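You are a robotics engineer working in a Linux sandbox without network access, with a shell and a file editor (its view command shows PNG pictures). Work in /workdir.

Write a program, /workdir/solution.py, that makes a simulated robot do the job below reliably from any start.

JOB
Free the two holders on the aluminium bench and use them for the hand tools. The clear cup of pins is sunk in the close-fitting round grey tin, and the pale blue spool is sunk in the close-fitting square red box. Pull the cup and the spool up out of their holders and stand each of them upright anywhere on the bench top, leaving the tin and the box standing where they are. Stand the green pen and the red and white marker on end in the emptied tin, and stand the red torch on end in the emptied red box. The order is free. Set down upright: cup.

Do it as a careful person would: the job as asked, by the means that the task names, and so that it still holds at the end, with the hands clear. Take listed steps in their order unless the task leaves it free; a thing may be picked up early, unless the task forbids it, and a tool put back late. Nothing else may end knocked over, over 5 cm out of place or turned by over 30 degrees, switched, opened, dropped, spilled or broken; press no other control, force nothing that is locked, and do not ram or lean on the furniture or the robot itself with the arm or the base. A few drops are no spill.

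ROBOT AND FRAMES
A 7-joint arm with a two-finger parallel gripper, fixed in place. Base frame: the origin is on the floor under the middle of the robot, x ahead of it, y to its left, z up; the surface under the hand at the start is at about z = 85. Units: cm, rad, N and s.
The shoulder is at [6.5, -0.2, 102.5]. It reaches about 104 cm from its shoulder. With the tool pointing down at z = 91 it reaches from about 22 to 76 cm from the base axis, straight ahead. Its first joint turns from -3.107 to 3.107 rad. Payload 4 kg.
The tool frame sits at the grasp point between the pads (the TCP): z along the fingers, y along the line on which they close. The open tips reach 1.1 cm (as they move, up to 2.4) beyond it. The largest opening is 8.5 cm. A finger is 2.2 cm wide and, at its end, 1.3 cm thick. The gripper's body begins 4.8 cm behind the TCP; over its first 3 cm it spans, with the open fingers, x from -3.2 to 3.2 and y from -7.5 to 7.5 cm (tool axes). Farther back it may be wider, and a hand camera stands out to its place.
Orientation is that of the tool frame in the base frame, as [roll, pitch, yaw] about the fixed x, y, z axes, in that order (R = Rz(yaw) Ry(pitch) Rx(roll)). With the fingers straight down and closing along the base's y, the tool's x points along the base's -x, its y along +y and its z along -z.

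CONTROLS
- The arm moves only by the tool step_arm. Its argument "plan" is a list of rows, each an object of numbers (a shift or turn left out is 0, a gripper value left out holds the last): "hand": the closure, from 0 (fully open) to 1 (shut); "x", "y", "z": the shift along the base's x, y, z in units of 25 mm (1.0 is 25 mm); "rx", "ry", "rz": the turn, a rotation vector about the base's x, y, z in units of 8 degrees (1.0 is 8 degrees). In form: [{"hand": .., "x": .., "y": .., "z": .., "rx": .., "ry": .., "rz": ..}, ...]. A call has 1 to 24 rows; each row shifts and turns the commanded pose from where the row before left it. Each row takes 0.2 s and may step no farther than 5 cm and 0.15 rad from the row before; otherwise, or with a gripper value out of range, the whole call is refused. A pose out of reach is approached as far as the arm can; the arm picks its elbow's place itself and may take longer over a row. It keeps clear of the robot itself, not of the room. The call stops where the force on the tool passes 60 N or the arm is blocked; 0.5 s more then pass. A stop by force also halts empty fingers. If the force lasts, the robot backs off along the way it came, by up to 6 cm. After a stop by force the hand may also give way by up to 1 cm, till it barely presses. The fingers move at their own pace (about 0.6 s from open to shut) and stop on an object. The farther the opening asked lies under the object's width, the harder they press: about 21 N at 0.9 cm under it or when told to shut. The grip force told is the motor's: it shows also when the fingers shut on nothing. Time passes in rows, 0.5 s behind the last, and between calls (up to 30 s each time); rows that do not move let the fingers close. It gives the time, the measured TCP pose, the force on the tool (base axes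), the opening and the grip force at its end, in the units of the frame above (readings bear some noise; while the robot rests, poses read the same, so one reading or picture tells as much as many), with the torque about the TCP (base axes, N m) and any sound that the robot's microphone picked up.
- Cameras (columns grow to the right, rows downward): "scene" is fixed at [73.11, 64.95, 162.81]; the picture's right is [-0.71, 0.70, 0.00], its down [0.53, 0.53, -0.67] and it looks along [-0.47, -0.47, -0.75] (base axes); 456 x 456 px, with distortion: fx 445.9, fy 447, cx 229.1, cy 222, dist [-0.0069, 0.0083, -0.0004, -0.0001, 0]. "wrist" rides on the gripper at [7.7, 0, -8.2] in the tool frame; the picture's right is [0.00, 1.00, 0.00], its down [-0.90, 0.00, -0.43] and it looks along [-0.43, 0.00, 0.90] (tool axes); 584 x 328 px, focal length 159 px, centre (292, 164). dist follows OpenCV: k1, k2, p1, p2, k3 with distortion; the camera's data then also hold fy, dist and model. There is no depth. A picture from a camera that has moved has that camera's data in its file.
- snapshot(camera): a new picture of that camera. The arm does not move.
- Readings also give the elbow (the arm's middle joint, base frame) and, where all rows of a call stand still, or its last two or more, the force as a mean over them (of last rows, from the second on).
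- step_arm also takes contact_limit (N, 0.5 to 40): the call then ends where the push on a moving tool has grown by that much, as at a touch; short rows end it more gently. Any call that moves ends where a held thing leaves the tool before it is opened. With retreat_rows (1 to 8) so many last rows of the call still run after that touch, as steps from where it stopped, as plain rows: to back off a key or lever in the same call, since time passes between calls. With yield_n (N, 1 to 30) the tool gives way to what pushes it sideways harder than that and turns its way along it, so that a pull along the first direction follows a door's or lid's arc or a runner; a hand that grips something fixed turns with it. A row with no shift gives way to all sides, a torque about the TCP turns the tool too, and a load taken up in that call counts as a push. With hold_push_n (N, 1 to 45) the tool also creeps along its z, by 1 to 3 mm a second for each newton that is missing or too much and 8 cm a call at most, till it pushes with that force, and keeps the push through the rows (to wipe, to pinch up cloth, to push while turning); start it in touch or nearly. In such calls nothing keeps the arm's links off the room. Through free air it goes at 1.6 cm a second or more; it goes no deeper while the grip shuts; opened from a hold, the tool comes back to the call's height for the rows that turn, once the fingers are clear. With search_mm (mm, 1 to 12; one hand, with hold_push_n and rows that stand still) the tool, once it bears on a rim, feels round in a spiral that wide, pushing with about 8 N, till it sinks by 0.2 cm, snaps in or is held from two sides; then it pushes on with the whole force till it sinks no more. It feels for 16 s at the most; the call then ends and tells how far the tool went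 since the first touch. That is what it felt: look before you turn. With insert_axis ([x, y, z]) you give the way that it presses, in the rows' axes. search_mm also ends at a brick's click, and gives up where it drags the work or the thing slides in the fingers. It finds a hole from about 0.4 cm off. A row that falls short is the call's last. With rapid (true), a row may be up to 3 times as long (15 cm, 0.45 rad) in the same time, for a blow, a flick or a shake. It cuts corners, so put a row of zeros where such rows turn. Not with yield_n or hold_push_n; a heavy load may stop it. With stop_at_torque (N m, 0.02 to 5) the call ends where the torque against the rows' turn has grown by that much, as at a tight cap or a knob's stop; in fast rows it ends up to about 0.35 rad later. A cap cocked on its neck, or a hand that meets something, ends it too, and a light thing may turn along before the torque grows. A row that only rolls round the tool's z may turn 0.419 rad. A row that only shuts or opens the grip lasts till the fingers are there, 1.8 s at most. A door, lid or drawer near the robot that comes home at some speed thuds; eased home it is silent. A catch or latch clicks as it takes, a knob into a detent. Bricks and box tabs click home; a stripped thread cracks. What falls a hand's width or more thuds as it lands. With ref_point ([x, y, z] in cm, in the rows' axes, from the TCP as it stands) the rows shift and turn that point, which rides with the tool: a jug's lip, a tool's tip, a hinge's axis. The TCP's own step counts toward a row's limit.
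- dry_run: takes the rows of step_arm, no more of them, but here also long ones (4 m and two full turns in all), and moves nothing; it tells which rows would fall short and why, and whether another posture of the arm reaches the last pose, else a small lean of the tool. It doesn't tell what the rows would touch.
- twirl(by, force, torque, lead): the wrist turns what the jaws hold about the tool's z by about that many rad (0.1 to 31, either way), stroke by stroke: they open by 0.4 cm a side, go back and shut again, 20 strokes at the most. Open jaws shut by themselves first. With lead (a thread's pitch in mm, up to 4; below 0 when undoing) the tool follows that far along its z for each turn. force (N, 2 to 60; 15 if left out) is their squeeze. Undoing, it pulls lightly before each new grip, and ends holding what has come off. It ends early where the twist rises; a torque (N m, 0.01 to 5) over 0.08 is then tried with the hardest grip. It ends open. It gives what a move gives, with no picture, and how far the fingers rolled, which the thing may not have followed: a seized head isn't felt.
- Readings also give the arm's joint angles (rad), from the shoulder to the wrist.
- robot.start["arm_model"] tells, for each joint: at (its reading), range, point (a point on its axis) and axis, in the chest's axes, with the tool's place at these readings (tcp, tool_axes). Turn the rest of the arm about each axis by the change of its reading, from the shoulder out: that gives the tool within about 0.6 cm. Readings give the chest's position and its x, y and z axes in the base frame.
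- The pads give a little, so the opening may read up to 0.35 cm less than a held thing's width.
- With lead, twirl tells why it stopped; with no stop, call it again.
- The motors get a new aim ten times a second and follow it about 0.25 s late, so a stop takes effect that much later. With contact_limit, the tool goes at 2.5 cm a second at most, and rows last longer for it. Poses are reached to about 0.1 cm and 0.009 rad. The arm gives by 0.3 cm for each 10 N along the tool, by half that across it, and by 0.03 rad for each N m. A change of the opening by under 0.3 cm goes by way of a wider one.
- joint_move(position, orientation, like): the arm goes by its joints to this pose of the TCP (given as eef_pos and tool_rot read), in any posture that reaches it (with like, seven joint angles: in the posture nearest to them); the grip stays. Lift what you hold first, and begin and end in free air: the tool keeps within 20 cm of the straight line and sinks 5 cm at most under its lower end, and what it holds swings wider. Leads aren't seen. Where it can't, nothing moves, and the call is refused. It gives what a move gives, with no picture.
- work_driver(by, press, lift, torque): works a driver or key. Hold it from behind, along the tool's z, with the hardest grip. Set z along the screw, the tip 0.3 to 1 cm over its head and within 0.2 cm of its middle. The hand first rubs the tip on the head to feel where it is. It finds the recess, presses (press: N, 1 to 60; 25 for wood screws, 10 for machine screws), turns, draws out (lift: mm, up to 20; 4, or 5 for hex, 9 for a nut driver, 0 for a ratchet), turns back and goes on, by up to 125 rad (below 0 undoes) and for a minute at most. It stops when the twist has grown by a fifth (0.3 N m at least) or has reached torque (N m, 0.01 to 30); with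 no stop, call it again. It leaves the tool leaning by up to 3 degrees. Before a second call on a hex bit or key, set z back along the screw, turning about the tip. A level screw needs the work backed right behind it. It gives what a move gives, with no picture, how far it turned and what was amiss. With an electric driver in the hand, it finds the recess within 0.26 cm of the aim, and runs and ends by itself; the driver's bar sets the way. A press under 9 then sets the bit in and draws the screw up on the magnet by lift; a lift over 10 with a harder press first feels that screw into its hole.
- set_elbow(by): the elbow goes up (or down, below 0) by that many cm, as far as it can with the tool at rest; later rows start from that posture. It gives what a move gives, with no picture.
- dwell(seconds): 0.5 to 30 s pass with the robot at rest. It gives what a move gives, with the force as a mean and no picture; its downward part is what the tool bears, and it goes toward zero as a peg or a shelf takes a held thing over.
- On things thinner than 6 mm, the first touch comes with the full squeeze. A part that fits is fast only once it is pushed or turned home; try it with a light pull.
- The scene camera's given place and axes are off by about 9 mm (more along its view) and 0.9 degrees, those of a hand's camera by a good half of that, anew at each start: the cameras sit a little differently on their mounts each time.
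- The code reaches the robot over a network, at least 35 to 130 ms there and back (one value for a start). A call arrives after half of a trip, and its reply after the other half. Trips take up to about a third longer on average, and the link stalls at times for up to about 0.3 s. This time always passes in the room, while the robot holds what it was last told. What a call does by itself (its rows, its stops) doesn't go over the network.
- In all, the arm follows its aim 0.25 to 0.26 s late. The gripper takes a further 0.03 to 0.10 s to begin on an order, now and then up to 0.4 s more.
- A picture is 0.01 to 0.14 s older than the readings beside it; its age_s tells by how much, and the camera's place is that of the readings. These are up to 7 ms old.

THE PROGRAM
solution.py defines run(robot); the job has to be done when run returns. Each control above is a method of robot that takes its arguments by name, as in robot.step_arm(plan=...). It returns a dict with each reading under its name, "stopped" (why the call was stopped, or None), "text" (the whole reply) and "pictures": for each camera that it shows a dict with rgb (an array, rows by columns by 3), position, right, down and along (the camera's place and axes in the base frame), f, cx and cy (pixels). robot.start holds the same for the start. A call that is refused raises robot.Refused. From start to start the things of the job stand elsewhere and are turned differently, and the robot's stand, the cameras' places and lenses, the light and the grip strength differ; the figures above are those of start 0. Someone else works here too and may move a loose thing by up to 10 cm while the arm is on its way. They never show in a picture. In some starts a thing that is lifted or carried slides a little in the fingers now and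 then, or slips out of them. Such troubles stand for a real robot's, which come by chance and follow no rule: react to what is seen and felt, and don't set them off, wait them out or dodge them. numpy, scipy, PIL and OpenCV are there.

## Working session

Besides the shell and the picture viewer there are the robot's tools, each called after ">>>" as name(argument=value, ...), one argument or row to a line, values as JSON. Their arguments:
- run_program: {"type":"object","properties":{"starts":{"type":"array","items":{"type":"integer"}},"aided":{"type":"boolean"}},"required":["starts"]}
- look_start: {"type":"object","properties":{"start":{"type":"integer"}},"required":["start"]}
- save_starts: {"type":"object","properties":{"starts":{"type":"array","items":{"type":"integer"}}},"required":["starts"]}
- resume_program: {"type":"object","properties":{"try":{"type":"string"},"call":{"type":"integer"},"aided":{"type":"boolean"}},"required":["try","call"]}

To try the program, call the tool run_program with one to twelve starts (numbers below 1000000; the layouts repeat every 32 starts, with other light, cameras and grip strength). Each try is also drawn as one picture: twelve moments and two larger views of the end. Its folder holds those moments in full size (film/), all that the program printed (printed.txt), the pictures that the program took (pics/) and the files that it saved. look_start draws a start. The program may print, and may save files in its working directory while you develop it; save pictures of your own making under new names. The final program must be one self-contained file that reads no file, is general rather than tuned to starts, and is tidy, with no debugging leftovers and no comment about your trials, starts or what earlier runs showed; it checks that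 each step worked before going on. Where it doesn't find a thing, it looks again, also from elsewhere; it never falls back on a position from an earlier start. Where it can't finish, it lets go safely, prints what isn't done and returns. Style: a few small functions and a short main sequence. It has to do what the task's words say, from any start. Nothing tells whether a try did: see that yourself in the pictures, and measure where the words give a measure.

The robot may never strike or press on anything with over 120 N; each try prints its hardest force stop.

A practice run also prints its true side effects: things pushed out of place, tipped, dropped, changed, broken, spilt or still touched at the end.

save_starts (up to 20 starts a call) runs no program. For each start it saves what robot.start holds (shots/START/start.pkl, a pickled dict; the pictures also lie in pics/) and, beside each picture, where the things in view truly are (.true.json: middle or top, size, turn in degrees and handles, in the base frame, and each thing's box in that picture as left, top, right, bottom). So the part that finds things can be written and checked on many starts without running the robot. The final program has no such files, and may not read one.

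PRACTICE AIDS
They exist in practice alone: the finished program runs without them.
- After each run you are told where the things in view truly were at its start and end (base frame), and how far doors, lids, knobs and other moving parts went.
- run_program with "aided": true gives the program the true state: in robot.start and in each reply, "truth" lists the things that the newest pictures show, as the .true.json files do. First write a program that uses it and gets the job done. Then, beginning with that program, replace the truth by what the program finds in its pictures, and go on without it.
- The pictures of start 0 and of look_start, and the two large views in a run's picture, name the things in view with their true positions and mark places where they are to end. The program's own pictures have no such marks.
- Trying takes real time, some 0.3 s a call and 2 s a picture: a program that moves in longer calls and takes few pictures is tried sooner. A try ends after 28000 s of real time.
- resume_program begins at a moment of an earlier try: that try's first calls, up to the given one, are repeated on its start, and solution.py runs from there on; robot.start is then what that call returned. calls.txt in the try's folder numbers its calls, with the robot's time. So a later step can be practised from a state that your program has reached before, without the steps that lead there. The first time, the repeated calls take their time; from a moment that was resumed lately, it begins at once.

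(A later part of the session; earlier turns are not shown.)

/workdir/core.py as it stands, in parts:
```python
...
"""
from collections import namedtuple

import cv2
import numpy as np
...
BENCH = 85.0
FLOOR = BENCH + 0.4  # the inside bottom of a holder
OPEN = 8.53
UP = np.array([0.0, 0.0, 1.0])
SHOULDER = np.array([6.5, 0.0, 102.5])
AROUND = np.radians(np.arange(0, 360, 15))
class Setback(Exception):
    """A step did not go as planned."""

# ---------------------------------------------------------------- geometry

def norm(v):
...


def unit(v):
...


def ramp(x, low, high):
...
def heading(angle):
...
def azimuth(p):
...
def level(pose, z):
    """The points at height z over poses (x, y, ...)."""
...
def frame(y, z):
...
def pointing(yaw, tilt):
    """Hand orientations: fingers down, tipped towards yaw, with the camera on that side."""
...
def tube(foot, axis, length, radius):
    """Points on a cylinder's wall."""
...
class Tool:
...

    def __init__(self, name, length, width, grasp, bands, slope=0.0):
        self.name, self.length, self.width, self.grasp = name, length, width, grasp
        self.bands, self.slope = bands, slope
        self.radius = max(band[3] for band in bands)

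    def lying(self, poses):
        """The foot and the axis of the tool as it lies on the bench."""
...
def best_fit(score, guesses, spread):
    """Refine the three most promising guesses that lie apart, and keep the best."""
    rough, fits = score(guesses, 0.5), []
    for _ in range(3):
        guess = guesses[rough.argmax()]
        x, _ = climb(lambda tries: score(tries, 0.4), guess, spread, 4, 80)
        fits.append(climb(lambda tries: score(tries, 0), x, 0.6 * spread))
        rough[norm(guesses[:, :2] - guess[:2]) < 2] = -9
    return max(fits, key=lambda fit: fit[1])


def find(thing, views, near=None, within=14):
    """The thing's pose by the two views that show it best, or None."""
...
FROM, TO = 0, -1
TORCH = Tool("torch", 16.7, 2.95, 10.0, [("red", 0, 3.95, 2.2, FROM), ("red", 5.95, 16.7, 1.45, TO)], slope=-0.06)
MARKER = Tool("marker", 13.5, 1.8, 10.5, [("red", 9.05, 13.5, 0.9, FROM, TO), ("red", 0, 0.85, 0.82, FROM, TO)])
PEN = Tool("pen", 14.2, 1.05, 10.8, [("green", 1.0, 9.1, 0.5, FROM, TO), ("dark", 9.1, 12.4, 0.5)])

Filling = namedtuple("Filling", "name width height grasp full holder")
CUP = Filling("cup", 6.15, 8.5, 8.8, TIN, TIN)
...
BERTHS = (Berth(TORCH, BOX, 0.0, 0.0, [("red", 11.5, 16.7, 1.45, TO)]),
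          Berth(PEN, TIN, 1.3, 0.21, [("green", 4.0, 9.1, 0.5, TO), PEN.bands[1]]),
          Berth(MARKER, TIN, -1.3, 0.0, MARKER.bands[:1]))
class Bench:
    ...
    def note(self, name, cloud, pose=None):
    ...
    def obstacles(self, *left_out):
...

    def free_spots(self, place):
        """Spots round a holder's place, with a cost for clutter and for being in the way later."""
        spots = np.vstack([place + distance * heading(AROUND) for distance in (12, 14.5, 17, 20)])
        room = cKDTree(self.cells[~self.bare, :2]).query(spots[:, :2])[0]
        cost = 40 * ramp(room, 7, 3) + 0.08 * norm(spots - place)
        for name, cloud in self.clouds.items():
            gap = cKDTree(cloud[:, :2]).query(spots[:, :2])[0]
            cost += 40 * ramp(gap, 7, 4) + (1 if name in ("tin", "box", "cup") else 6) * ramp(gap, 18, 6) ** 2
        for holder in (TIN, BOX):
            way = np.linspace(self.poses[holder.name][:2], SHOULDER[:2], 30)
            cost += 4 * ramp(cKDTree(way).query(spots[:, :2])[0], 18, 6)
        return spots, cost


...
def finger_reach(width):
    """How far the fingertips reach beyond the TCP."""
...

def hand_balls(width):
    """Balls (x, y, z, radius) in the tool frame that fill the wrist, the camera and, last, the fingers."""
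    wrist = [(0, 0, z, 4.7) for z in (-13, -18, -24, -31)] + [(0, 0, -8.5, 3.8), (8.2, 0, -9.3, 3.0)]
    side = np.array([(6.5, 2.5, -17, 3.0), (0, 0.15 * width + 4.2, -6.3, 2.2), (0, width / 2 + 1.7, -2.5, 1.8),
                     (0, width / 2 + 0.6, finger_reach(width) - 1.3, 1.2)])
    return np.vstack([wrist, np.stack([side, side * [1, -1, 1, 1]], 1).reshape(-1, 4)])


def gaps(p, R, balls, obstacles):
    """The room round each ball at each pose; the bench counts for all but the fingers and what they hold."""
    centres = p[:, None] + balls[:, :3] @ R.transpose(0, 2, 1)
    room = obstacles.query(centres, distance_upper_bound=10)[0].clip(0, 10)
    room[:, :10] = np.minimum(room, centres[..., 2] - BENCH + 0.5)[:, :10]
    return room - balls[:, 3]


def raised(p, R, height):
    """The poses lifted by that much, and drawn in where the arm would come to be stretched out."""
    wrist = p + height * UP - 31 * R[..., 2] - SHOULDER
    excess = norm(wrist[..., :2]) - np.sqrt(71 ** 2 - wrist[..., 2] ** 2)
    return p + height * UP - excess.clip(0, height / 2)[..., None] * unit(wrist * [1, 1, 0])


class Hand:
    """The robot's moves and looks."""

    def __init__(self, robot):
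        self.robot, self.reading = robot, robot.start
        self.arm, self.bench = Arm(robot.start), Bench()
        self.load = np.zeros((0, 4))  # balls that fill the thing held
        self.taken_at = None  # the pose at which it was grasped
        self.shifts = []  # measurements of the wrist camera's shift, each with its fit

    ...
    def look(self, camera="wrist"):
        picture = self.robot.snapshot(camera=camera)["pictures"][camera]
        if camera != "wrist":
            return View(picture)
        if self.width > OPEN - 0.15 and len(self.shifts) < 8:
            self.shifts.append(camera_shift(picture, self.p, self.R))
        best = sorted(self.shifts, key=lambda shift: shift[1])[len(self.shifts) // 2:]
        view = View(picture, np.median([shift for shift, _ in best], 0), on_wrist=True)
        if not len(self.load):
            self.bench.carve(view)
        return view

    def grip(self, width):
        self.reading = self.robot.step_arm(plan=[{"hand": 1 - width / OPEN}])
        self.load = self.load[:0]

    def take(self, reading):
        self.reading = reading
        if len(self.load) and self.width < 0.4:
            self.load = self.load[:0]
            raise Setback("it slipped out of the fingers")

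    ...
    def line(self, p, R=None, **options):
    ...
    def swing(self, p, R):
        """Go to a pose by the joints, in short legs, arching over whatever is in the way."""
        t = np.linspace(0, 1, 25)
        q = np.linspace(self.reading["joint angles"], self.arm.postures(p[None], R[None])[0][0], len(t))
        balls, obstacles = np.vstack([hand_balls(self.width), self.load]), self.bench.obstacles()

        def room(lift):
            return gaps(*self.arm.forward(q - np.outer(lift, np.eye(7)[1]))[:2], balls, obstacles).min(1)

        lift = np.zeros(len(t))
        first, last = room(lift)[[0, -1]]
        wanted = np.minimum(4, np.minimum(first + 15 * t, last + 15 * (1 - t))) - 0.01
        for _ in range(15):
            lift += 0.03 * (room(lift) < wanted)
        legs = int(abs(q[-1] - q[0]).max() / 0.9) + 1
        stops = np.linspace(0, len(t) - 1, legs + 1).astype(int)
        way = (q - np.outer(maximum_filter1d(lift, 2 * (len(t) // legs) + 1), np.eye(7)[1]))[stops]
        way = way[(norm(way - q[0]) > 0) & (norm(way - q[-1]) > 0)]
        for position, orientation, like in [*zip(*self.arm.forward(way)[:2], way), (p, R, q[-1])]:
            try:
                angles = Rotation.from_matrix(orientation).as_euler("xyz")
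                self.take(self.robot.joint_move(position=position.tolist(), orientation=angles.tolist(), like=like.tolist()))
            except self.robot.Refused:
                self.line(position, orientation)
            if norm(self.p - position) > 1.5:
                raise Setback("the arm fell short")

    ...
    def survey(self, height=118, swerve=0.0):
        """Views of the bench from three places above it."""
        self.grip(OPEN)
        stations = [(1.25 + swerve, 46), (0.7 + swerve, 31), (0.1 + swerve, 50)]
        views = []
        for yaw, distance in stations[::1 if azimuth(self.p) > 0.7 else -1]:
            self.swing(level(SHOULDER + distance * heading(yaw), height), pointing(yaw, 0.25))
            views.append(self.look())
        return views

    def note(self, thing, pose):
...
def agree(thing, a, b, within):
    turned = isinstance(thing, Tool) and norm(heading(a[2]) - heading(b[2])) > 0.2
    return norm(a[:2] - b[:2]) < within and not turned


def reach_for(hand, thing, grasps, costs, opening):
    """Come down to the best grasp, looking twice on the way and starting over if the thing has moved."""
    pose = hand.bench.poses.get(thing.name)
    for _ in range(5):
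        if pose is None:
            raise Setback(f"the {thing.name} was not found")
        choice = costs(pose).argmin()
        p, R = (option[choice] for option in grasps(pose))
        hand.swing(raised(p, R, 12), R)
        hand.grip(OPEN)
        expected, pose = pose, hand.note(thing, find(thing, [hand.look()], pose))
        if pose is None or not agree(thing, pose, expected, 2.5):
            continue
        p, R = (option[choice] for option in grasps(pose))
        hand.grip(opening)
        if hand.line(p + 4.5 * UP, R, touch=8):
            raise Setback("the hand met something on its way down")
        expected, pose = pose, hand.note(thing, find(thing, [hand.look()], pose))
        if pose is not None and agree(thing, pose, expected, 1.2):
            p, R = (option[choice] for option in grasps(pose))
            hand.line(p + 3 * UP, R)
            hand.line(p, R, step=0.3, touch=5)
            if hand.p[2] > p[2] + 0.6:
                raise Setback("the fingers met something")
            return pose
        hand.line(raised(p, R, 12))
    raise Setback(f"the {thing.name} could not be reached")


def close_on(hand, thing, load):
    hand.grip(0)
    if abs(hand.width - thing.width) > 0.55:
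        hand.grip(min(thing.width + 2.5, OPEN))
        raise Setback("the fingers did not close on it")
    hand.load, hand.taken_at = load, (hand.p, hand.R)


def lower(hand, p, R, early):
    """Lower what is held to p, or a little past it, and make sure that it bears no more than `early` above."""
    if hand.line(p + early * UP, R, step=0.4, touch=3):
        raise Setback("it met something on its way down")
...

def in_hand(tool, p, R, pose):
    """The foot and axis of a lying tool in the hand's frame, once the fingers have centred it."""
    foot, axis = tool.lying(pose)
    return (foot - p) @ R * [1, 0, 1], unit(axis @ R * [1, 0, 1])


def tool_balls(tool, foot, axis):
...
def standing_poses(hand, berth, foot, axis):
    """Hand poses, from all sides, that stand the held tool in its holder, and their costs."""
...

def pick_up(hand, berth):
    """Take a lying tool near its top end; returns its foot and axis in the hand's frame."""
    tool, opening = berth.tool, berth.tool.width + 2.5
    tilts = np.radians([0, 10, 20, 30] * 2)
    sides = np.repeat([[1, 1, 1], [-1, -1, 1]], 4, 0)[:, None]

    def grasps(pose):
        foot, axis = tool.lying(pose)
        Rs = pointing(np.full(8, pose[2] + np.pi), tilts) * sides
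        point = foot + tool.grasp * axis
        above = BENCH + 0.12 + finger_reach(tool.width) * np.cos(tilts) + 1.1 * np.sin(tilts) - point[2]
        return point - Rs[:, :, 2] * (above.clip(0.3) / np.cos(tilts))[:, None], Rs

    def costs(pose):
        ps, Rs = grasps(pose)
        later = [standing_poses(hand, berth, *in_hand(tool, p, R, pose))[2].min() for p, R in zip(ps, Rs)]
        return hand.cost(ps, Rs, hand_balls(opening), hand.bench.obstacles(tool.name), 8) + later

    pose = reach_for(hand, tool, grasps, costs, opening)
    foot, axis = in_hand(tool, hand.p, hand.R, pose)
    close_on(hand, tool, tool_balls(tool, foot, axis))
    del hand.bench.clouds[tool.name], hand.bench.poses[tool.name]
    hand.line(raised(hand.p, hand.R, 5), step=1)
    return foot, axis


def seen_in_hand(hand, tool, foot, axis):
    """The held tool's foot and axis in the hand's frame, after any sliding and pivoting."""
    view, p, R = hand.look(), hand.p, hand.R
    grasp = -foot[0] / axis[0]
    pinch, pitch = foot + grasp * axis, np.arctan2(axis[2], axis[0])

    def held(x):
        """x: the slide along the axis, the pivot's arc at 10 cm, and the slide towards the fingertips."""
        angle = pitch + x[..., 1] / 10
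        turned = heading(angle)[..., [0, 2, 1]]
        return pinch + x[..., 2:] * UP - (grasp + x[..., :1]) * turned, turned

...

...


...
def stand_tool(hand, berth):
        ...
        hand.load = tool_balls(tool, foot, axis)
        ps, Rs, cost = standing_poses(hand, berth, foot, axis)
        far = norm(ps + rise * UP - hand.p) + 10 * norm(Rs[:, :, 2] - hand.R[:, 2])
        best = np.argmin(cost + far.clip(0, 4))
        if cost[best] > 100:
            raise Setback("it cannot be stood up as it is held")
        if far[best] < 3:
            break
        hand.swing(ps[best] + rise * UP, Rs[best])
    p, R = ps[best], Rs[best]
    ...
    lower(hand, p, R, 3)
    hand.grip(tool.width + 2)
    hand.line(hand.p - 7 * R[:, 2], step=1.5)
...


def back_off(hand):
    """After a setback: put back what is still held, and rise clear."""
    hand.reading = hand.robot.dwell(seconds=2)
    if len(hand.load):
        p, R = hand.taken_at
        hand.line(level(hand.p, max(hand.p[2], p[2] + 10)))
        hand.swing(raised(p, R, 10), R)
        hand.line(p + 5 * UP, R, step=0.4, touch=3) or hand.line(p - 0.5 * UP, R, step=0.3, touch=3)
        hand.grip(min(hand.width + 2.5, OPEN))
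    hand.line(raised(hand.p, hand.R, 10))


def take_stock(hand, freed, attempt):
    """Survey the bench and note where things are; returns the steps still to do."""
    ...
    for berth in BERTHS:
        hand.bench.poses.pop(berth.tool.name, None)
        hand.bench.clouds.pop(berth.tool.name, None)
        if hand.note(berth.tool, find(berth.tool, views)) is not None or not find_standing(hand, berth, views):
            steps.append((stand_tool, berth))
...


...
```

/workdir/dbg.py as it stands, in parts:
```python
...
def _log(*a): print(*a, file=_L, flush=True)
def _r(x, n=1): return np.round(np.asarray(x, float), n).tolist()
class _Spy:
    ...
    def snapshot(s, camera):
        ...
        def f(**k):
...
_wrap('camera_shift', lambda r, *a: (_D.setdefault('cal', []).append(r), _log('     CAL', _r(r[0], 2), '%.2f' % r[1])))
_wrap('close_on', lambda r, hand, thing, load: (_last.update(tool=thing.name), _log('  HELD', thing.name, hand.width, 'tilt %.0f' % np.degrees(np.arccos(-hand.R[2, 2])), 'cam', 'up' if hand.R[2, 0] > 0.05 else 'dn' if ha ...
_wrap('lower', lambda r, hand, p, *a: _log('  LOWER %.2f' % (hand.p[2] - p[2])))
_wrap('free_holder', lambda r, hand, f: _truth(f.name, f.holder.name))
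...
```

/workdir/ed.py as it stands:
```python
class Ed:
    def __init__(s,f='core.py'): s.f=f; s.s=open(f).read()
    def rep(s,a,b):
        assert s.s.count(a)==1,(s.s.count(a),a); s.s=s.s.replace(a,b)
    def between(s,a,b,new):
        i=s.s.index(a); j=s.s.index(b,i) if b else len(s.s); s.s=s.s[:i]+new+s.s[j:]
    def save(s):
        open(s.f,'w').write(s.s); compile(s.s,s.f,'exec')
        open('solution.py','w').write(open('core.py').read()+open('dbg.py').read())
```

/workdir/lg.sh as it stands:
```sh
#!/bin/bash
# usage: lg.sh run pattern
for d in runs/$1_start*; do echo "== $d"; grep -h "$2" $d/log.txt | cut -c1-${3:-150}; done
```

>>> run_program(
  starts=[0,1,2,6],
  aided=true,
)

```text
start 0: the program ran to its end; ended at 373 s after 191 calls; force stops 0; side effects: none; picture: runs/011_start0/film.png
truly, at the start (base frame, cm): pin cup middle [33.6, 37.1, 89.7], turned -45.0 degrees; aluminium bench top top [47.0, 36.9, 85.0], turned -45.0 degrees; sleeving spool middle [49.1, 31.5, 90.1], turned -45.0 degrees; marker pen middle [16.0, 47.5, 85.9], turned 16.0 degrees; scrap tin middle [33.6, 37.1, 88.5], turned -45.0 degrees; pen middle [2.0, 40.2, 85.5], turned 68.0 degrees; torch middle [55.6, 7.7, 87.2], turned -169.0 degrees; reject box middle [49.1, 31.5, 87.9], turned -45.0 degrees; hopper lid middle [16.8, 68.2, 99.0], turned to -0.0 degrees (shut 0.0, open 112.0)
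truly, at the end (base frame, cm): pin cup middle [38.7, 56.4, 89.3], turned -39.0 degrees; aluminium bench top top [47.0, 36.9, 85.0], turned -45.0 degrees; sleeving spool middle [53.4, 48.0, 89.7], turned -36.0 degrees; marker pen middle [32.2, 36.9, 92.1], turned 17.0 degrees; scrap tin middle [33.6, 37.1, 88.5], turned -45.0 degrees; pen middle [35.3, 36.9, 90.8], turned -31.0 degrees; torch middle [49.2, 31.6, 93.6], turned -36.0 degrees; reject box middle [49.1, 31.5, 87.9], turned -45.0 degrees; pressed parts dish middle [72.5, 1.8, 85.4], turned -45.0 degrees; light curtain test rod middle [70.3, 46.3, 89.6], turned -45.0 degrees
truly, parts that move: hopper lid turns from 0 (shut) to 112 (open) degrees: -0 at the start, -0 to -0 on the way, -0 at the end; backlight button slides from 0 (shut) to 4 (open) mm: -0 at the start, -0 to -0 on the way, -0 at the end; shake button slides from 0 (shut) to 4 (open) mm: -0 at the start, -0 to -0 on the way, -0 at the end; feed button slides from 0 (shut) to 4 (open) mm: -0 at the start, -0 to -0 on the way, -0 at the end
torch: it met something on its way down
Done.

start 1: the program ran to its end; ended at 303 s after 159 calls; force stops 0; side effects: none; picture: runs/011_start1/film.png
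truly, at the start (base frame, cm): pin cup middle [35.2, 21.1, 89.7], turned -45.0 degrees; aluminium bench top top [43.5, 40.5, 85.0], turned -45.0 degrees; sleeving spool middle [50.8, 15.4, 90.1], turned -45.0 degrees; marker pen middle [45.9, 45.5, 85.9], turned -3.0 degrees; scrap tin middle [35.2, 21.1, 88.5], turned -45.0 degrees; pen middle [13.9, 38.7, 85.5], turned -28.0 degrees; torch middle [30.2, 9.7, 87.2], turned -65.0 degrees; reject box middle [50.8, 15.4, 87.9], turned -45.0 degrees
truly, at the end (base frame, cm): pin cup middle [52.5, 31.1, 89.3], turned -47.0 degrees; aluminium bench top top [43.5, 40.5, 85.0], turned -45.0 degrees; sleeving spool middle [60.7, -1.8, 89.7], turned -66.0 degrees; marker pen middle [33.8, 22.0, 92.1], turned -24.0 degrees; scrap tin middle [35.2, 21.1, 88.5], turned -45.0 degrees; pen middle [35.9, 19.4, 90.7], turned -77.0 degrees; torch middle [50.4, 16.7, 93.6], turned -123.0 degrees; reject box middle [50.8, 15.4, 87.9], turned -45.0 degrees; light curtain test rod middle [71.9, 30.2, 89.6], turned -45.0 degrees; pressed parts dish middle [68.9, 5.3, 85.4], turned -45.0 degrees
truly, parts that move: hopper lid turns from 0 (shut) to 112 (open) degrees: -0 at the start, -0 to -0 on the way, -0 at the end; feed button slides from 0 (shut) to 4 (open) mm: -0 at the start, -0 to -0 on the way, -0 at the end; backlight button slides from 0 (shut) to 4 (open) mm: -0 at the start, -0 to -0 on the way, -0 at the end; shake button slides from 0 (shut) to 4 (open) mm: -0 at the start, -0 to -0 on the way, -0 at the end
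torch: it slipped out of the fingers
Done.

start 2: the program ran to its end; ended at 148 s after 78 calls; force stops 0; side effects: none; picture: runs/011_start2/film.png
truly, at the start (base frame, cm): pin cup middle [33.7, 37.1, 89.7], turned -45.0 degrees; aluminium bench top top [40.0, 44.0, 85.0], turned -45.0 degrees; sleeving spool middle [49.2, 31.4, 90.1], turned -45.0 degrees; marker pen middle [42.0, 61.0, 85.9], turned 47.0 degrees; scrap tin middle [33.7, 37.1, 88.5], turned -45.0 degrees; pen middle [2.1, 46.3, 85.5], turned 43.0 degrees; torch middle [26.4, 19.4, 87.2], turned 113.0 degrees; reject box middle [49.2, 31.4, 87.9], turned -45.0 degrees
truly, at the end (base frame, cm): pin cup middle [21.8, 49.0, 89.3], turned -27.0 degrees; aluminium bench top top [40.0, 44.0, 85.0], turned -45.0 degrees; sleeving spool middle [54.4, 12.1, 89.7], turned -68.0 degrees; marker pen middle [42.0, 61.0, 85.9], turned 47.0 degrees; scrap tin middle [33.7, 37.1, 88.5], turned -45.0 degrees; pen middle [2.1, 46.3, 85.5], turned 43.0 degrees; torch middle [48.3, 32.0, 93.6], turned -36.0 degrees; reject box middle [49.2, 31.4, 87.9], turned -45.0 degrees; hopper lid middle [9.8, 75.2, 99.0], turned to -0.0 degrees (shut 0.0, open 112.0)
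truly, parts that move: hopper lid turns from 0 (shut) to 112 (open) degrees: -0 at the start, -0 to -0 on the way, -0 at the end
pen: the pen was not found
CRASH Setback('the arm fell short')

start 6: the program ran to its end; ended at 396 s after 202 calls; force stops 0; side effects: none; picture: runs/011_start6/film.png
truly, at the start (base frame, cm): pin cup middle [41.6, 27.5, 89.7], turned -45.0 degrees; aluminium bench top top [47.0, 44.0, 85.0], turned -45.0 degrees; sleeving spool middle [57.1, 21.8, 90.1], turned -45.0 degrees; marker pen middle [35.3, 59.4, 85.9], turned 161.0 degrees; scrap tin middle [41.6, 27.5, 88.5], turned -45.0 degrees; pen middle [17.2, 32.3, 85.5], turned 86.0 degrees; torch middle [46.9, 14.5, 87.2], turned 176.0 degrees; reject box middle [57.1, 21.8, 87.9], turned -45.0 degrees
truly, at the end (base frame, cm): pin cup middle [50.1, 42.2, 89.3], turned -39.0 degrees; aluminium bench top top [47.0, 44.0, 85.0], turned -45.0 degrees; sleeving spool middle [62.4, 2.5, 89.7], turned -66.0 degrees; marker pen middle [35.3, 59.4, 85.9], turned 161.0 degrees; scrap tin middle [41.7, 27.3, 88.5], turned -45.0 degrees; pen middle [34.2, 30.8, 85.6], turned 34.0 degrees; torch middle [56.9, 20.2, 93.6], turned 83.0 degrees; reject box middle [57.0, 21.8, 87.9], turned -45.0 degrees; light curtain test rod middle [78.3, 36.6, 89.6], turned -45.0 degrees; pressed parts dish middle [72.5, 8.9, 85.4], turned -45.0 degrees
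truly, parts that move: hopper lid turns from 0 (shut) to 112 (open) degrees: -0 at the start, -0 to -0 on the way, -0 at the end; backlight button slides from 0 (shut) to 4 (open) mm: -0 at the start, -0 to -0 on the way, -0 at the end; shake button slides from 0 (shut) to 4 (open) mm: -0 at the start, -0 to -0 on the way, -0 at the end; feed button slides from 0 (shut) to 4 (open) mm: -0 at the start, -0 to -0 on the way, -0 at the end
torch: it met something on its way down
pen: it slipped out of the fingers
pen: the fingers met something
pen: the fingers met something
pen: the fingers met something
pen: the fingers met something
Not done
```

```bash
cd /workdir && ./lg.sh 011 "REFUSED\|PRINT\|HELD\|INHAND\|LOWER\|STAND.*True\|TRUTH pen\|NONE" 140 | awk '!s[$0]++' | cut -c3-; grep -h LIKE runs/011*/log.txt | sed 's/.*LIKE//' | sort -n | tail -3; grep -h -B3 "met something on" runs/011_start[06]/log.txt | cut -c1-130; tail -22 runs/011_start2/log.txt | grep "^     [sjd]" | cut -c1-130
```

```text
 runs/011_start0
HELD cup 6.17 tilt 0 cam -
LOWER 0.08
HELD spool 6.65 tilt 0 cam -
LOWER 0.07
HELD torch 2.97 tilt 20 cam dn
INHAND torch look 11 [-0.2, -0.1, -0.2] fit 0.75 true off before [-0.0, 0.1, -0.4] after [-0.2, 0.1, -0.1] tilt 1 est -3
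INHAND torch look 12 [-1.2, -3.2, 0.4] fit 0.48 true off before [-0.3, 0.0, -0.2] after [-1.4, 0.0, -0.2] tilt 93 est 71
INHAND torch look 13 [-2.0, 0.7, 0.8] fit 0.62 true off before [-1.4, 0.1, -0.2] after [-3.1, 0.1, 0.1] tilt 74 est 86
PRINT torch: it met something on its way down
INHAND torch look 19 [-0.1, -0.2, -0.3] fit 0.77 true off before [0.1, 0.0, -0.4] after [-0.0, 0.0, -0.1] tilt 0 est -3
INHAND torch look 20 [-3.1, 2.1, -0.6] fit 0.55 true off before [0.1, 0.1, -0.1] after [-3.0, 0.1, 1.2] tilt 92 est 78
INHAND torch look 21 [3.0, -1.9, 0.4] fit 0.77 true off before [-3.0, 0.0, 1.2] after [-0.1, 0.0, 0.2] tilt 104 est 79
LOWER 0.06
STAND torch look 22 [0.9, -0.0, 1.2, 0.0] fit 0.73 True
HELD pen 0.87 tilt 10 cam up
INHAND pen look 25 [-0.1, 0.1, 0.0] fit 0.52 true off before [-0.0, -0.1, -0.0] after [0.1, -0.1, -0.1] tilt 0 est 0
INHAND pen look 26 [0.5, 0.9, 0.4] fit 0.56 true off before [0.1, -0.1, -0.1] after [-0.3, -0.1, -0.9] tilt 78 est 83
LOWER -0.87
STAND pen look 27 [1.0, -0.5, -2.2, 1.7] fit 0.74 True
TRUTH pen [35.0, 36.3, 90.8] yaw -32.0 tilt 48 z [85.2, 96.4]
HELD marker 2.0 tilt 30 cam up
INHAND marker look 30 [-0.0, -0.1, 0.2] fit 0.78 true off before [0.0, -0.1, 0.1] after [0.0, -0.1, -0.0] tilt 0 est -1
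INHAND marker look 31 [0.2, 0.1, -0.1] fit 0.86 true off before [0.1, -0.0, -0.1] after [-0.1, -0.0, -0.2] tilt 91 est 89
LOWER -0.22
STAND marker look 32 [-1.6, -0.5, -1.9, -0.7] fit 0.83 True
REFUSED joint_move it found no way there; nothing moved [1.5, 0.2, 0.0, 1.3, -0.0, 1.4, 0.0]
FIND torch look 35 n 3 [58.8, 26.5, 5.8] fit 0.24 err [9.58, -5.09] -172 NONE
STAND torch look 35 [0.1, -0.4, 0.1, -0.7] fit 0.88 True
FIND pen look 35 n 3 [0.1, -0.4, 0.1, -0.7] fit 0.88 err [-35.18, -37.3] 39 NONE
STAND pen look 35 [2.8, -0.8, -2.4, 1.9] fit 0.85 True
TRUTH pen [35.3, 36.9, 90.8] yaw -31.0 tilt 48 z [85.2, 96.5]
FIND marker look 35 n 3 [43.7, 30.4, 5.8] fit 0.28 err [11.49, -6.5] -43 NONE
STAND marker look 35 [-1.3, -0.6, -1.1, -1.3] fit 0.90 True
PRINT Done.
 runs/011_start1
HELD cup 6.02 tilt 0 cam -
LOWER -1.19
HELD spool 6.77 tilt 0 cam -
LOWER 0.05
HELD torch 3.0 tilt 10 cam dn
INHAND torch look 11 [0.2, -0.8, -0.1] fit 0.45 true off before [0.0, 0.1, -0.4] after [0.2, 0.1, -0.4] tilt 0 est 1
PRINT torch: it slipped out of the fingers
HELD torch 2.99 tilt 0 cam -
INHAND torch look 17 [0.2, -2.8, -0.2] fit 0.40 true off before [-0.1, -0.3, -0.2] after [0.1, -0.3, -0.5] tilt 73 est 13
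INHAND torch look 18 [0.0, 1.7, 0.1] fit 0.62 true off before [0.0, -0.3, -0.5] after [0.1, -0.3, -0.2] tilt 89 est 80
LOWER -0.12
STAND torch look 19 [-0.5, -0.5, -0.5, -1.2] fit 0.90 True
HELD pen 0.91 tilt 30 cam up
INHAND pen look 22 [0.1, 0.1, 0.2] fit 0.39 true off before [-0.0, 0.1, -0.0] after [-0.1, 0.1, -0.3] tilt 0 est 0
INHAND pen look 23 [-0.1, 0.6, 0.1] fit 0.46 true off before [-0.3, -0.1, -0.2] after [-0.1, -0.1, -0.4] tilt 80 est 81
LOWER -0.27
STAND pen look 24 [0.2, -1.6, -1.3, 2.0] fit 0.95 True
TRUTH pen [35.8, 19.6, 90.8] yaw -64.0 tilt 48 z [85.1, 96.4]
HELD marker 2.05 tilt 10 cam up
INHAND marker look 27 [-0.0, 0.3, 0.2] fit 0.72 true off before [-0.3, -0.0, -0.0] after [-0.3, -0.0, -0.3] tilt 4 est 2
INHAND marker look 28 [0.1, -0.7, 0.1] fit 0.57 true off before [-0.3, -0.1, -0.3] after [-0.5, -0.1, -0.2] tilt 85 est 86
LOWER -0.42
STAND marker look 29 [-0.8, -0.2, 0.6, -1.3] fit 0.47 True
REFUSED joint_move it found no way there; nothing moved [1.5, 0.2, 0.0, 1.3, -0.0, 1.5, 0.0]
FIND torch look 32 n 3 [55.6, 14.7, 5.6] fit 0.23 err [5.22, -2.0] -94 NONE
STAND torch look 32 [0.8, 0.4, 1.5, 0.0] fit 0.67 True
FIND pen look 32 n 3 [0.8, 0.4, 1.5, 0.0] fit 0.67 err [-35.08, -19.04] 162 NONE
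STAND pen look 32 [0.8, -2.7, -1.2, 2.6] fit 0.76 True
TRUTH pen [35.9, 19.4, 90.7] yaw -77.0 tilt 86 z [85.0, 96.4]
FIND marker look 32 n 3 [55.1, 16.3, 5.6] fit 0.38 err [21.27, -5.72] -15 NONE
STAND marker look 32 [-1.0, 1.0, -0.4, 0.9] fit 0.93 True
 runs/011_start2
HELD cup 6.0 tilt 0 cam -
HELD spool 6.66 tilt 0 cam -
HELD torch 2.95 tilt 20 cam dn
INHAND torch look 11 [-0.2, -0.7, 0.0] fit 0.84 true off before [-0.1, 0.1, -0.3] after [-0.3, 0.1, -0.4] tilt 0 est 1
INHAND torch look 12 [-0.1, -0.2, -0.1] fit 0.63 true off before [-0.3, 0.1, -0.4] after [-0.4, 0.1, -0.2] tilt 90 est 89
LOWER 0.31
STAND torch look 13 [0.5, -0.4, 1.0, -0.9] fit 0.74 True
FIND pen look 15 n 1 [0.0, 0.0, 0.0] fit -1.00 err [-2.1, -46.3] -43 NONE
PRINT pen: the pen was not found
 runs/011_start6
HELD cup 6.15 tilt 0 cam -
LOWER 0.09
HELD spool 6.68 tilt 0 cam -
HELD torch 2.99 tilt 10 cam dn
INHAND torch look 11 [0.3, -0.7, -0.3] fit 0.56 true off before [-0.2, 0.1, -0.3] after [0.1, 0.1, -0.1] tilt 0 est 1
INHAND torch look 12 [-0.3, -1.1, 0.4] fit 0.63 true off before [0.1, 0.1, -0.1] after [-0.2, 0.1, -0.7] tilt 89 est 83
HELD torch 2.96 tilt 0 cam -
INHAND torch look 18 [0.1, -1.4, -0.5] fit 0.59 true off before [-0.1, 0.1, -0.3] after [0.0, 0.1, -0.1] tilt 0 est 5
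INHAND torch look 19 [0.1, -1.2, -0.3] fit 0.45 true off before [0.0, 0.1, -0.1] after [0.1, 0.1, -0.1] tilt 85 est 83
STAND torch look 20 [-0.0, -0.1, 0.1, 0.7] fit 0.81 True
HELD pen 0.89 tilt 30 cam dn
INHAND pen look 23 [0.0, -1.1, -0.2] fit 0.45 true off before [-0.5, 0.1, 0.3] after [-0.6, 0.1, 0.1] tilt 0 est 6
PRINT pen: it slipped out of the fingers
FIND torch look 26 n 3 [63.5, 16.1, 5.8] fit 0.24 err [6.55, -4.08] 68 NONE
STAND torch look 26 [-0.3, -1.2, -0.1, -1.3] fit 0.94 True
PRINT pen: the fingers met something
FIND torch look 31 n 3 [61.3, 16.8, 5.6] fit 0.28 err [4.43, -3.38] 61 NONE
STAND torch look 31 [-0.8, -0.3, -1.1, 0.3] fit 0.87 True
FIND torch look 36 n 3 [59.1, 17.9, 5.6] fit 0.21 err [2.16, -2.31] 57 NONE
STAND torch look 36 [-0.6, -0.1, -1.0, 0.7] fit 0.87 True
FIND torch look 41 n 3 [63.3, 16.1, 5.8] fit 0.24 err [6.41, -4.13] 68 NONE
STAND torch look 41 [-0.2, -1.3, -0.0, -1.4] fit 0.95 True
PRINT Not done
 0.15
 0.17
 0.59
  INHAND torch look 13 [-2.0, 0.7, 0.8] fit 0.62 true off before [-1.4, 0.1, -0.2] after [-3.1, 0.1, 0.1] tilt 74 est 86
     step 1 t136 [49.7, 30.2, 101.8] w 2.97 F [-1.0, 0.0, -3.0] q [0.1, 0.8, -0.1, 1.3, -0.9, 1.6, 2.2]  
     step 15 t138 [49.8, 30.1, 100.7] w 2.97 F [-0.0, -0.0, 0.0] q [0.1, 0.8, -0.1, 1.3, -0.9, 1.6, 2.2] stopped in row 5: the for
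  PRINT torch: it met something on its way down
--
  INHAND torch look 12 [-0.3, -1.1, 0.4] fit 0.63 true off before [0.1, 0.1, -0.1] after [-0.2, 0.1, -0.7] tilt 89 est 83
     step 1 t131 [56.4, 22.2, 104.6] w 2.99 F [-0.0, 1.0, -3.0] q [1.0, 0.7, 0.0, 1.5, 1.2, 1.5, -2.3]  
     step 15 t134 [56.2, 22.1, 100.6] w 2.97 F [0.0, -0.0, -0.0] q [1.0, 0.8, -0.0, 1.6, 1.2, 1.5, -2.4] stopped in row 13: the fo
  PRINT torch: it met something on its way down
```

```bash
cd /workdir && grep -A7 "HELD cup" runs/011_start1/log.txt | cut -c1-150; grep -B4 "slipped" runs/011_start[16]/log.txt | cut -c24-170; grep -A9 "HELD pen" runs/011_start1/log.txt | tail -5| cut -c1-150; grep -A14 "HELD pen" runs/011_start1/log.txt | tail -5| cut -c1-150; grep -B2 "fingers met" runs/011_start6/log.txt | head -3 | cut -c1-150; grep CPU runs/011*/log.txt
```

```text
  HELD cup 6.02 tilt 0 cam -
     step 12 t43 [35.4, 20.9, 103.8] w 6.02 F [-1.0, 0.0, -1.0] q [0.6, 0.1, -0.0, 1.7, 0.0, 1.3, -1.4]  
     step 10 t46 [52.7, 30.9, 103.7] w 5.99 F [1.0, 1.0, -1.0] q [0.6, 0.6, 0.0, 1.0, -0.0, 1.5, -1.4]  
     step 18 t50 [52.7, 31.0, 96.7] w 5.99 F [0.0, -0.0, -2.0] q [0.6, 0.7, 0.0, 1.2, 0.0, 1.3, -1.4]  
     step 22 t55 [52.8, 31.0, 92.6] w 5.99 F [-0.0, -1.0, 0.0] q [0.6, 0.7, 0.0, 1.3, 0.0, 1.2, -1.4] stopped in row 22: the force on the tool changed
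  LOWER -1.19
     grip 0.00 t56 [52.8, 31.0, 92.6] w 8.55 F [-0.0, -1.0, -0.0] q [0.6, 0.7, 0.0, 1.3, 0.0, 1.2, -1.4]  
     step 4 t58 [52.7, 31.0, 97.6] w 8.55 F [1.0, 0.0, 0.0] q [0.6, 0.6, 0.0, 1.2, -0.0, 1.3, -1.4]  
-     step 6 t114 [29.1, 11.1, 92.8] w 3.0 F [0.0, -0.0, -1.0] q [0.6, 0.1, -0.0, 2.2, 0.2, 0.9, 1.2]  
-  INHAND torch look 11 [0.2, -0.8, -0.1] fit 0.45 true off before [0.0, 0.1, -0.4] after [0.2, 0.1, -0.4] tilt 0 est 1
-     join 0 t116 [30.4, 12.0, 99.0] w 0.98 F [-0.0, 0.0, 1.0] q [0.6, -0.2, -0.0, 2.2, 0.2, 0.9, 1.2]  LIKE 0.01
-     join 0 t118 [30.4, 12.0, 99.0] w 0.0 F [2.0, 1.0, 1.0] q [0.6, -0.2, -0.0, 2.2, 0.2, 0.9, 1.2] the held thing left the tool; the commanded po
:  PRINT torch: it slipped out of the fingers

-     step 6 t241 [17.4, 37.7, 92.8] w 0.89 F [0.0, 0.0, -1.0] q [1.3, 0.7, -0.0, 1.4, 0.1, 1.6, 0.1]  
-  INHAND pen look 23 [0.0, -1.1, -0.2] fit 0.45 true off before [-0.5, 0.1, 0.3] after [-0.6, 0.1, 0.1] tilt 0 est 6
-     join 0 t244 [26.7, 35.3, 96.8] w 0.89 F [0.0, 1.0, 0.0] q [1.2, 0.6, -0.0, 1.4, 0.3, 1.6, -0.6]  LIKE 0.02
-     join 0 t248 [35.1, 31.4, 105.5] w 0.0 F [-1.0, 0.0, -0.0] q [1.1, 0.5, -0.0, 1.3, 0.4, 1.7, -1.4] the held thing left the tool; the commanded
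:  PRINT pen: it slipped out of the fingers
     join 0 t233 [35.9, 20.1, 107.9] w 0.91 F [-0.0, -0.0, 0.0] q [1.1, 0.4, -0.0, 1.6, 0.7, 1.7, 0.8]  LIKE 0.02
  INHAND pen look 23 [-0.1, 0.6, 0.1] fit 0.46 true off before [-0.3, -0.1, -0.2] after [-0.1, -0.1, -0.4] tilt 80 est 81
     step 1 t234 [35.9, 20.1, 108.1] w 0.91 F [-0.0, 0.0, -1.0] q [1.1, 0.3, -0.0, 1.6, 0.6, 1.7, 0.9]  
     step 18 t238 [35.8, 20.0, 100.9] w 0.91 F [0.0, 0.0, -1.0] q [1.1, 0.4, -0.0, 1.7, 0.6, 1.5, 0.8]  
     step 23 t242 [35.9, 20.0, 97.7] w 0.91 F [0.0, 0.0, 0.0] q [1.1, 0.5, -0.0, 1.8, 0.6, 1.4, 0.7] stopped in row 18: the force on the tool changed 
  LOWER -0.27
     grip 0.64 t243 [35.9, 20.0, 97.7] w 3.05 F [-0.0, 0.0, 1.0] q [1.1, 0.5, -0.0, 1.8, 0.6, 1.4, 0.7]  
     step 5 t245 [33.4, 24.2, 102.8] w 3.05 F [1.0, -0.0, -0.0] q [1.2, 0.5, -0.1, 1.6, 0.6, 1.6, 0.7]  
     step 3 t246 [33.5, 24.2, 111.7] w 3.05 F [-1.0, -0.0, -0.0] q [1.1, 0.4, -0.1, 1.4, 0.6, 1.8, 0.9]  
     grip 0.00 t247 [33.4, 24.2, 111.7] w 8.49 F [0.0, -1.0, 0.0] q [1.1, 0.4, -0.1, 1.4, 0.6, 1.8, 0.9]  
     step 1 t281 [37.2, 33.2, 90.5] w 3.56 F [0.0, 0.0, -0.0] q [0.8, 0.5, -0.0, 1.7, 0.0, 1.0, -0.2]  
     step 11 t282 [37.2, 33.2, 90.2] w 3.56 F [0.0, 0.0, 2.0] q [0.8, 0.5, -0.0, 1.7, 0.0, 0.9, -0.2] stopped in row 4: the force on the tool changed 
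  PRINT pen: the fingers met something
runs/011_start0/log.txt:  CPU 42
runs/011_start1/log.txt:  CPU 40
runs/011_start2/log.txt:  CPU 20
runs/011_start6/log.txt:  CPU 66
```

```bash
cd /workdir && python - <<'E'
from ed import Ed
e=Ed()
e.rep("def __init__(self, name, length, width, grasp, bands, slope=0.0):\n        self.name, self.length, self.width, self.grasp = name, length, width, grasp",
      "def __init__(self, name, length, width, grips, bands, slope=0.0):\n        self.name, self.length, self.width, self.grips = name, length, width, grips")
e.rep('16.7, 2.95, 10.0, [','16.7, 2.95, (10.0, 12.5), [');e.rep('13.5, 1.8, 10.5, [','13.5, 1.8, (10.5, 6.5, 2.5), [');e.rep('14.2, 1.05, 10.8, [','14.2, 1.05, (10.8, 7.0, 3.0), [')
e.between("    def free_spots","# ------","""    def forget(self, name):
        self.clouds.pop(name, None)
        self.poses.pop(name, None)

    def free_spots(self, place, radius):
        \"\"\"Spots round a place for a thing of that radius, with a cost for clutter and for being in the way.\"\"\"
        spots = np.vstack([place + distance * heading(AROUND) for distance in (8, 12, 14.5, 17, 20)])

        def gap(points):
            return cKDTree(points[:, :2]).query(spots[:, :2])[0] - radius

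        cost = 40 * ramp(gap(self.cells[~self.bare]), 4, 0) + 0.08 * norm(spots - place)
        for name, cloud in self.clouds.items():
            cost += 40 * ramp(gap(cloud), 4, 1) + (1 if name in ("tin", "box", "cup") else 6) * ramp(gap(cloud), 15, 3) ** 2
            if name in ("tin", "box"):
                cost += 4 * ramp(gap(np.linspace(cloud.mean(0), SHOULDER, 30)), 15, 3)
        return spots, cost


""")
e.between("def hand_balls","def raised",'''def hand_balls(width):
    """Balls (x, y, z, radius) in the tool frame that fill the hand and wrist; the first four are the fingers."""
    side = np.array([(0, width / 2 + 0.6, finger_reach(width) - 1.3, 1.2), (0, width / 2 + 1.7, -2.5, 1.8),
                     (0, 0.15 * width + 4.2, -6.3, 2.2), (6.5, 2.5, -17, 3.0)])
    wrist = [(0, 0, -8.5, 3.8), (8.2, 0, -9.3, 3.0)] + [(0, 0, z, 4.7) for z in (-13, -18, -24, -31)]
    return np.vstack([np.stack([side, side * [1, -1, 1, 1]], 1).reshape(-1, 4), wrist])


def gaps(p, R, balls, obstacles):
    """The room round each ball at each pose; the bench counts for all but the fingers."""
    centres = p[:, None] + balls[:, :3] @ R.transpose(0, 2, 1)
    room = obstacles.query(centres, distance_upper_bound=10)[0].clip(0, 10)
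    room[:, 4:] = np.minimum(room, centres[..., 2] - BENCH)[:, 4:]
    return room - balls[:, 3]


''')
e.rep('''class Hand:
''','''# What is held: balls that fill it, its place on the bench, and the pose of the hand that sets it down there.
Load = namedtuple("Load", "name width balls place radius p R")


class Hand:
''')
e.between("        self.load = np.zeros((0, 4))","        self.shifts","        self.load = None\n")
e.rep("        if not len(self.load):\n","        if not self.load:\n")
e.rep("{\"hand\": 1 - width / OPEN}])\n        self.load = self.load[:0]","{\"hand\": max(1 - width / OPEN, 0)}])\n        self.load = None")
e.rep("        if len(self.load) and self.width < 0.4:\n            self.load = self.load[:0]","        if self.load and self.width < 0.55 * self.load.width:\n            self.load = None")
e.rep("        balls, obstacles = np.vstack([hand_balls(self.width), self.load]), self.bench.obstacles()","        balls, obstacles = hand_balls(self.width), self.bench.obstacles()\n        if self.load:\n            balls = np.vstack([balls, self.load.balls])")
e.between("def reach_for","def in_hand",'''def reach_for(hand, thing, grasps, costs, opening):
    """Come down to the best grasp, looking twice on the way and starting over if the thing has moved.

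    Returns the thing's pose and the number of the grasp.
    """
    def look_again(expected):
        return hand.note(thing, find(thing, [hand.look()], expected))

    def grasp(pose):
        return [option[choice] for option in grasps(pose)]

    expected = hand.bench.poses.get(thing.name)
    for _ in range(5):
        if expected is None:
            raise Setback(f"the {thing.name} was not found")
        choice = costs(expected).argmin()
        p, R = grasp(expected)
        hand.swing(raised(p, R, 12), R)
        hand.grip(OPEN)
        pose = look_again(expected)
        if not agree(thing, pose, expected, 2.5):
            expected = pose
            continue
        p, R = grasp(pose)
        hand.grip(opening)
        if hand.line(p + 4.5 * UP, R, touch=8):
            raise Setback("the hand met something on its way down")
        expected, pose = pose, look_again(pose)
        if agree(thing, pose, expected, 1.2):
            p, R = grasp(pose)
            hand.line(p + 3 * UP, R)
            if hand.line(p, R, step=0.3, touch=5) and hand.p[2] > p[2] + 0.6:
                raise Setback("the fingers met something")
            return pose, choice
        hand.line(raised(p, R, 12))
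        expected = hand.bench.poses[thing.name]
    raise Setback(f"the {thing.name} could not be reached")


def close_on(hand, load):
    hand.grip(0)
    if abs(hand.width - load.width) > 0.55:
        hand.grip(hand.width + 2.5)
        raise Setback("the fingers did not close on it")
    hand.load = load


def lower(hand, p, R):
    """Lower what is held towards p by touch; tells whether it came to bear at about that height."""
    return not hand.line(p + 3 * UP, R, step=0.4, touch=3) and hand.line(p - 2.5 * UP, R, step=0.2, touch=3)


def set_down(hand):
    """Put what is held on a bare spot of the bench, the same way up as it was, and rise clear of it."""
    load, bench = hand.load, hand.bench
    spots, cost = bench.free_spots(load.place, load.radius)
    turns = Rotation.from_rotvec(np.outer(azimuth(spots) - azimuth(load.place), UP)).as_matrix()
    ps, Rs = spots + turns @ (load.p - load.place), turns @ load.R
    cost += hand.cost(ps, Rs, hand_balls(min(load.width + 2.5, OPEN)), bench.obstacles(), 10)
    for _ in range(3):
        best = cost.argmin()
        hand.swing(ps[best] + 9 * UP, Rs[best])
        if lower(hand, ps[best], Rs[best]):
            break
        hand.line(ps[best] + 9 * UP)
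        cost[norm(spots - spots[best]) < 8] += 100
    else:
        hand.line(hand.p - 12 * UP, step=0.2, touch=3)
    hand.grip(load.width + 2.5)
    hand.line(hand.p + 5 * UP, step=1.5)
    hand.line(raised(hand.p, hand.R, 6))
    return spots[best]


def free_holder(hand, filling):
    """Pull the cup or the spool out of its holder and stand it on the bench."""
    holder, radius = filling.holder, filling.width / 2
    rise = holder.top - FLOOR + 3
    yaws, tilts = (a.ravel() for a in np.meshgrid(AROUND, np.radians([0, 10, 20, 30, 40])))
    Rs = pointing(yaws, tilts)
    Rs, tilts = np.concatenate([Rs, Rs * [-1, -1, 1]]), np.tile(tilts, 2)

    def grasps(pose):
        return np.tile(level(pose, FLOOR + filling.grip), (len(Rs), 1)), Rs

    def costs(pose):
        return hand.cost(*grasps(pose), hand_balls(OPEN), hand.bench.obstacles(holder.name), rise) + 8 * tilts

    pose, _ = reach_for(hand, filling.full, grasps, costs, OPEN)
    place, p, R = level(pose, BENCH), hand.p - (FLOOR - BENCH) * UP, hand.R
    balls = np.array([[*((place + radius * UP - p) @ R), radius]])
    close_on(hand, Load(filling.name, filling.width, balls, place, radius, p, R))
    hand.line(hand.p + rise * UP, step=0.8)
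    hand.note(holder, pose)
    hand.bench.note(filling.name, tube(set_down(hand), UP, filling.height, radius))
    hand.note(holder, find(holder, [hand.look()], pose, 3))


''')
e.rep("    turned = isinstance(thing, Tool)","    if a is None:\n        return False\n    turned = isinstance(thing, Tool)")
e.rep('"name width height grasp full holder"','"name width height grip full holder"')
e.between("def pick_up","def seen_in_hand",'''def pick_up(hand, berth):
    """Take a lying tool near its top end; returns its foot and axis in the hand's frame.

    A tool that lies too close to something for that is taken anywhere, to be laid down in the open.
    """
    tool, opening = berth.tool, berth.tool.width + 2.5
    grips, tilts, sides = (a.ravel() for a in np.meshgrid(tool.grips, np.radians([-30, -15, 0, 10, 20, 30]), [1, -1]))
    proper = (grips > berth.holder.top - FLOOR + 3) & (tilts >= 0)

    def grasps(pose):
        foot, axis = tool.lying(pose)
        Rs = pointing(pose[2] + np.pi * (sides > 0), sides * tilts)
        points = foot + grips[:, None] * axis
        above = BENCH + 0.12 + finger_reach(tool.width) * np.cos(tilts) + 1.1 * abs(np.sin(tilts)) - points[:, 2]
        return points - Rs[:, :, 2] * (above.clip(0.3) / np.cos(tilts))[:, None], Rs

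    def costs(pose):
        ps, Rs = grasps(pose)
        later = [standing_poses(hand, berth, *in_hand(tool, p, R, pose))[2].min() for p, R in zip(ps[proper], Rs[proper])]
        cost = np.full(len(ps), min(later) + 10)
        cost[proper] = later + abs(grips[proper] - tool.grips[0])
        return cost + hand.cost(ps, Rs, hand_balls(opening), hand.bench.obstacles(tool.name), 8)

    pose, choice = reach_for(hand, tool, grasps, costs, opening)
    p, R = hand.p, hand.R
    foot, axis = in_hand(tool, p, R, pose)
    close_on(hand, Load(tool.name, tool.width, tool_balls(tool, foot, axis), level(pose, BENCH), tool.length / 2, p, R))
    hand.bench.forget(tool.name)
    hand.line(raised(p, R, 5), step=1)
    if not proper[choice]:
        raise Setback("it lies too close to something and is moved clear first")
    return foot, axis


''')
e.between("    for _ in range(3):\n        foot, axis = seen_in_hand","    hand.grip(tool.width + 2)",'''    ps, Rs, cost = standing_poses(hand, berth, foot, axis)
    p, R = ps[cost.argmin()], Rs[cost.argmin()]
    seen_in_hand(hand, tool, foot, axis)
    hand.swing(p + rise * UP, R)
    seen_in_hand(hand, tool, foot, axis)
    if not lower(hand, p, R):
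        raise Setback(f"it did not reach the bottom of the {berth.holder.name}")
''')
e.between("def back_off","def take_stock",'''def back_off(hand):
    """After a setback: let things come to rest, rise clear, and put down what is still held."""
    with suppress(Setback):
        hand.take(hand.robot.dwell(seconds=2))
    with suppress(Setback):
        hand.line(raised(hand.p, hand.R, np.clip(107 - hand.p[2], 0, 10)))
        if hand.load:
            set_down(hand)


''')
e.rep("from collections import namedtuple\n","from collections import namedtuple\nfrom contextlib import suppress\n")
e.rep("        hand.bench.poses.pop(berth.tool.name, None)\n        hand.bench.clouds.pop(berth.tool.name, None)\n","        hand.bench.forget(berth.tool.name)\n")
e.rep("            self.swing(level(SHOULDER + distance * heading(yaw), height), pointing(yaw, 0.25))","            with suppress(Setback):\n                self.swing(level(SHOULDER + distance * heading(yaw), height), pointing(yaw, 0.25))")
e.save()
d=Ed('dbg.py')
d.rep("lambda r, hand, thing, load: (_last.update(tool=thing.name), _log('  HELD', thing.name,","lambda r, hand, thing: (_last.update(tool=thing.name), _log('  HELD', thing.name,")
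d.rep("'  LOWER %.2f' % (hand.p[2] - p[2])","'  LOWER %.2f' % (hand.p[2] - p[2]), r")
d.save()
E
cat > exp1.py <<'E'

def _run(robot):
    hand = Hand(robot); take_stock(hand, [], 0); free_holder(hand, CUP)
    b = BERTHS[1]; foot, axis = pick_up(hand, b)
    def st():
        robot.snapshot('scene'); t = _T['pen']; c = np.array(t['centre']) - _T['scrap tin']['centre']
        return '%.0f(%.1f)' % (90 - np.degrees(np.arcsin(min(1, (t['centre'][2] - 85.75) / 6.7))), norm(c[:2]))
    V = [(1.3, 12, 0, 0), (1.3, 12, 0.7, 0), (1.3, 12, 0.7, 0.15), (2.0, 8, 0.7, 0), (2.0, 8, 0.7, 0.15), (2.4, 5, 0.5, 0), (0.5, 20, 0.7, 0), (2.0, 8, 1.2, 0), (1.3, 12, 0, 0.15), (2.8, 2, 0.3, 0)]
    for e, lean, push, back in V:
        b = b._replace(ahead=e - 0.4, lean=np.radians(lean))
        hand.bench.poses['tin'] = np.array([*_T['scrap tin']['centre'][:2], 0]); t0 = hand.bench.poses['tin']
        ps, Rs, cost = standing_poses(hand, b, foot, axis); p, R = ps[cost.argmin()], Rs[cost.argmin()]; f = heading(AROUND[cost.argmin()])
        hand.swing(p + 10 * UP, R); hand.line(p + 0.6 * UP, R, step=1)
        p = p + (0.4 + push) * f; hand.line(p + 0.6 * UP, R, step=0.2)
        hand.line(p - 2 * UP, R, step=0.1, touch=3); dz = hand.p[2] - p[2]
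        if back: hand.line(hand.p + back * UP)
        s0 = st(); hand.grip(2.5); s1 = st(); robot.dwell(seconds=10); s2 = st(); robot.dwell(seconds=25); s3 = st()
        _log('  EXP', e, lean, push, back, 'dz %.2f' % dz, s0, s1, s2, s3, 'tin moved', _r(np.array(_T['scrap tin']['centre'][:2]) - t0[:2]), _T['pen']['tilt'], _T['pen']['foot_top_z'], _T['pen']['yaw'])
        hand.line(hand.p - 7 * R[:, 2]); hand.line(hand.p + 6 * UP); robot.snapshot('scene'); t = _T['pen']
        el = np.arcsin(min(1, (t['foot_top_z'][1] - t['foot_top_z'][0] - 0.5) / 14)) if t['tilt'] > 60 else np.radians(48)
        el = np.radians(t['tilt']) if abs(np.radians(t['tilt']) - el) < 0.25 else el
        a = np.cos(el) * heading(np.radians(t['yaw'])) + np.sin(el) * UP; ft = np.array(t['centre']) - 7.1 * a
        if t['centre'][2] < 88: return
        g = ft + 11.3 * a; best = None
        for yaw in AROUND:
            for tl in np.radians([20, 35, 50, 65]):
                z = np.cos(tl) * heading(yaw) - np.sin(tl) * UP; y = unit(np.cross(z, a)); z = z
                if not 0 <= -(z @ a) < 0.55 or abs(y[2]) > 0.6: continue
                for s in (1, -1):
                    Rg = frame(s * y, z); pg = g - 1.3 * z
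                    c = hand.cost(pg[None], Rg[None], hand_balls(4), hand.bench.obstacles('pen'), 10)[0] + 3 * abs(y[2]) + 3 * (Rg[2, 0] < 0) + abs(hand.R[:, 2] - z).sum()
                    if best is None or c < best[0]: best = (c, pg, Rg)
        _, pg, Rg = best; hand.grip(4); hand.swing(pg - 6 * Rg[:, 2] + 3 * UP, Rg); hand.line(pg - 4 * Rg[:, 2], Rg); hand.line(pg, Rg, step=1)
        foot, axis = (ft - hand.p) @ hand.R * [1, 0, 1], unit(a @ hand.R * [1, 0, 1]); hand.grip(0)
        if hand.width < 0.5: _log('  EXP miss'); return
        hand.line(hand.p + 8 * a + 2 * UP, step=1); robot.snapshot('scene'); t = _T['pen']
        _log('  EXPH', _r((np.array(t['centre']) - hand.p) @ hand.R - foot - 7.1 * axis))
        hand.load = Load('pen', 1.0, tool_balls(PEN, foot, axis), ft, 7, pg, Rg)
E
cat core.py dbg.py exp1.py > solution.py
```

```text
(no output)
```

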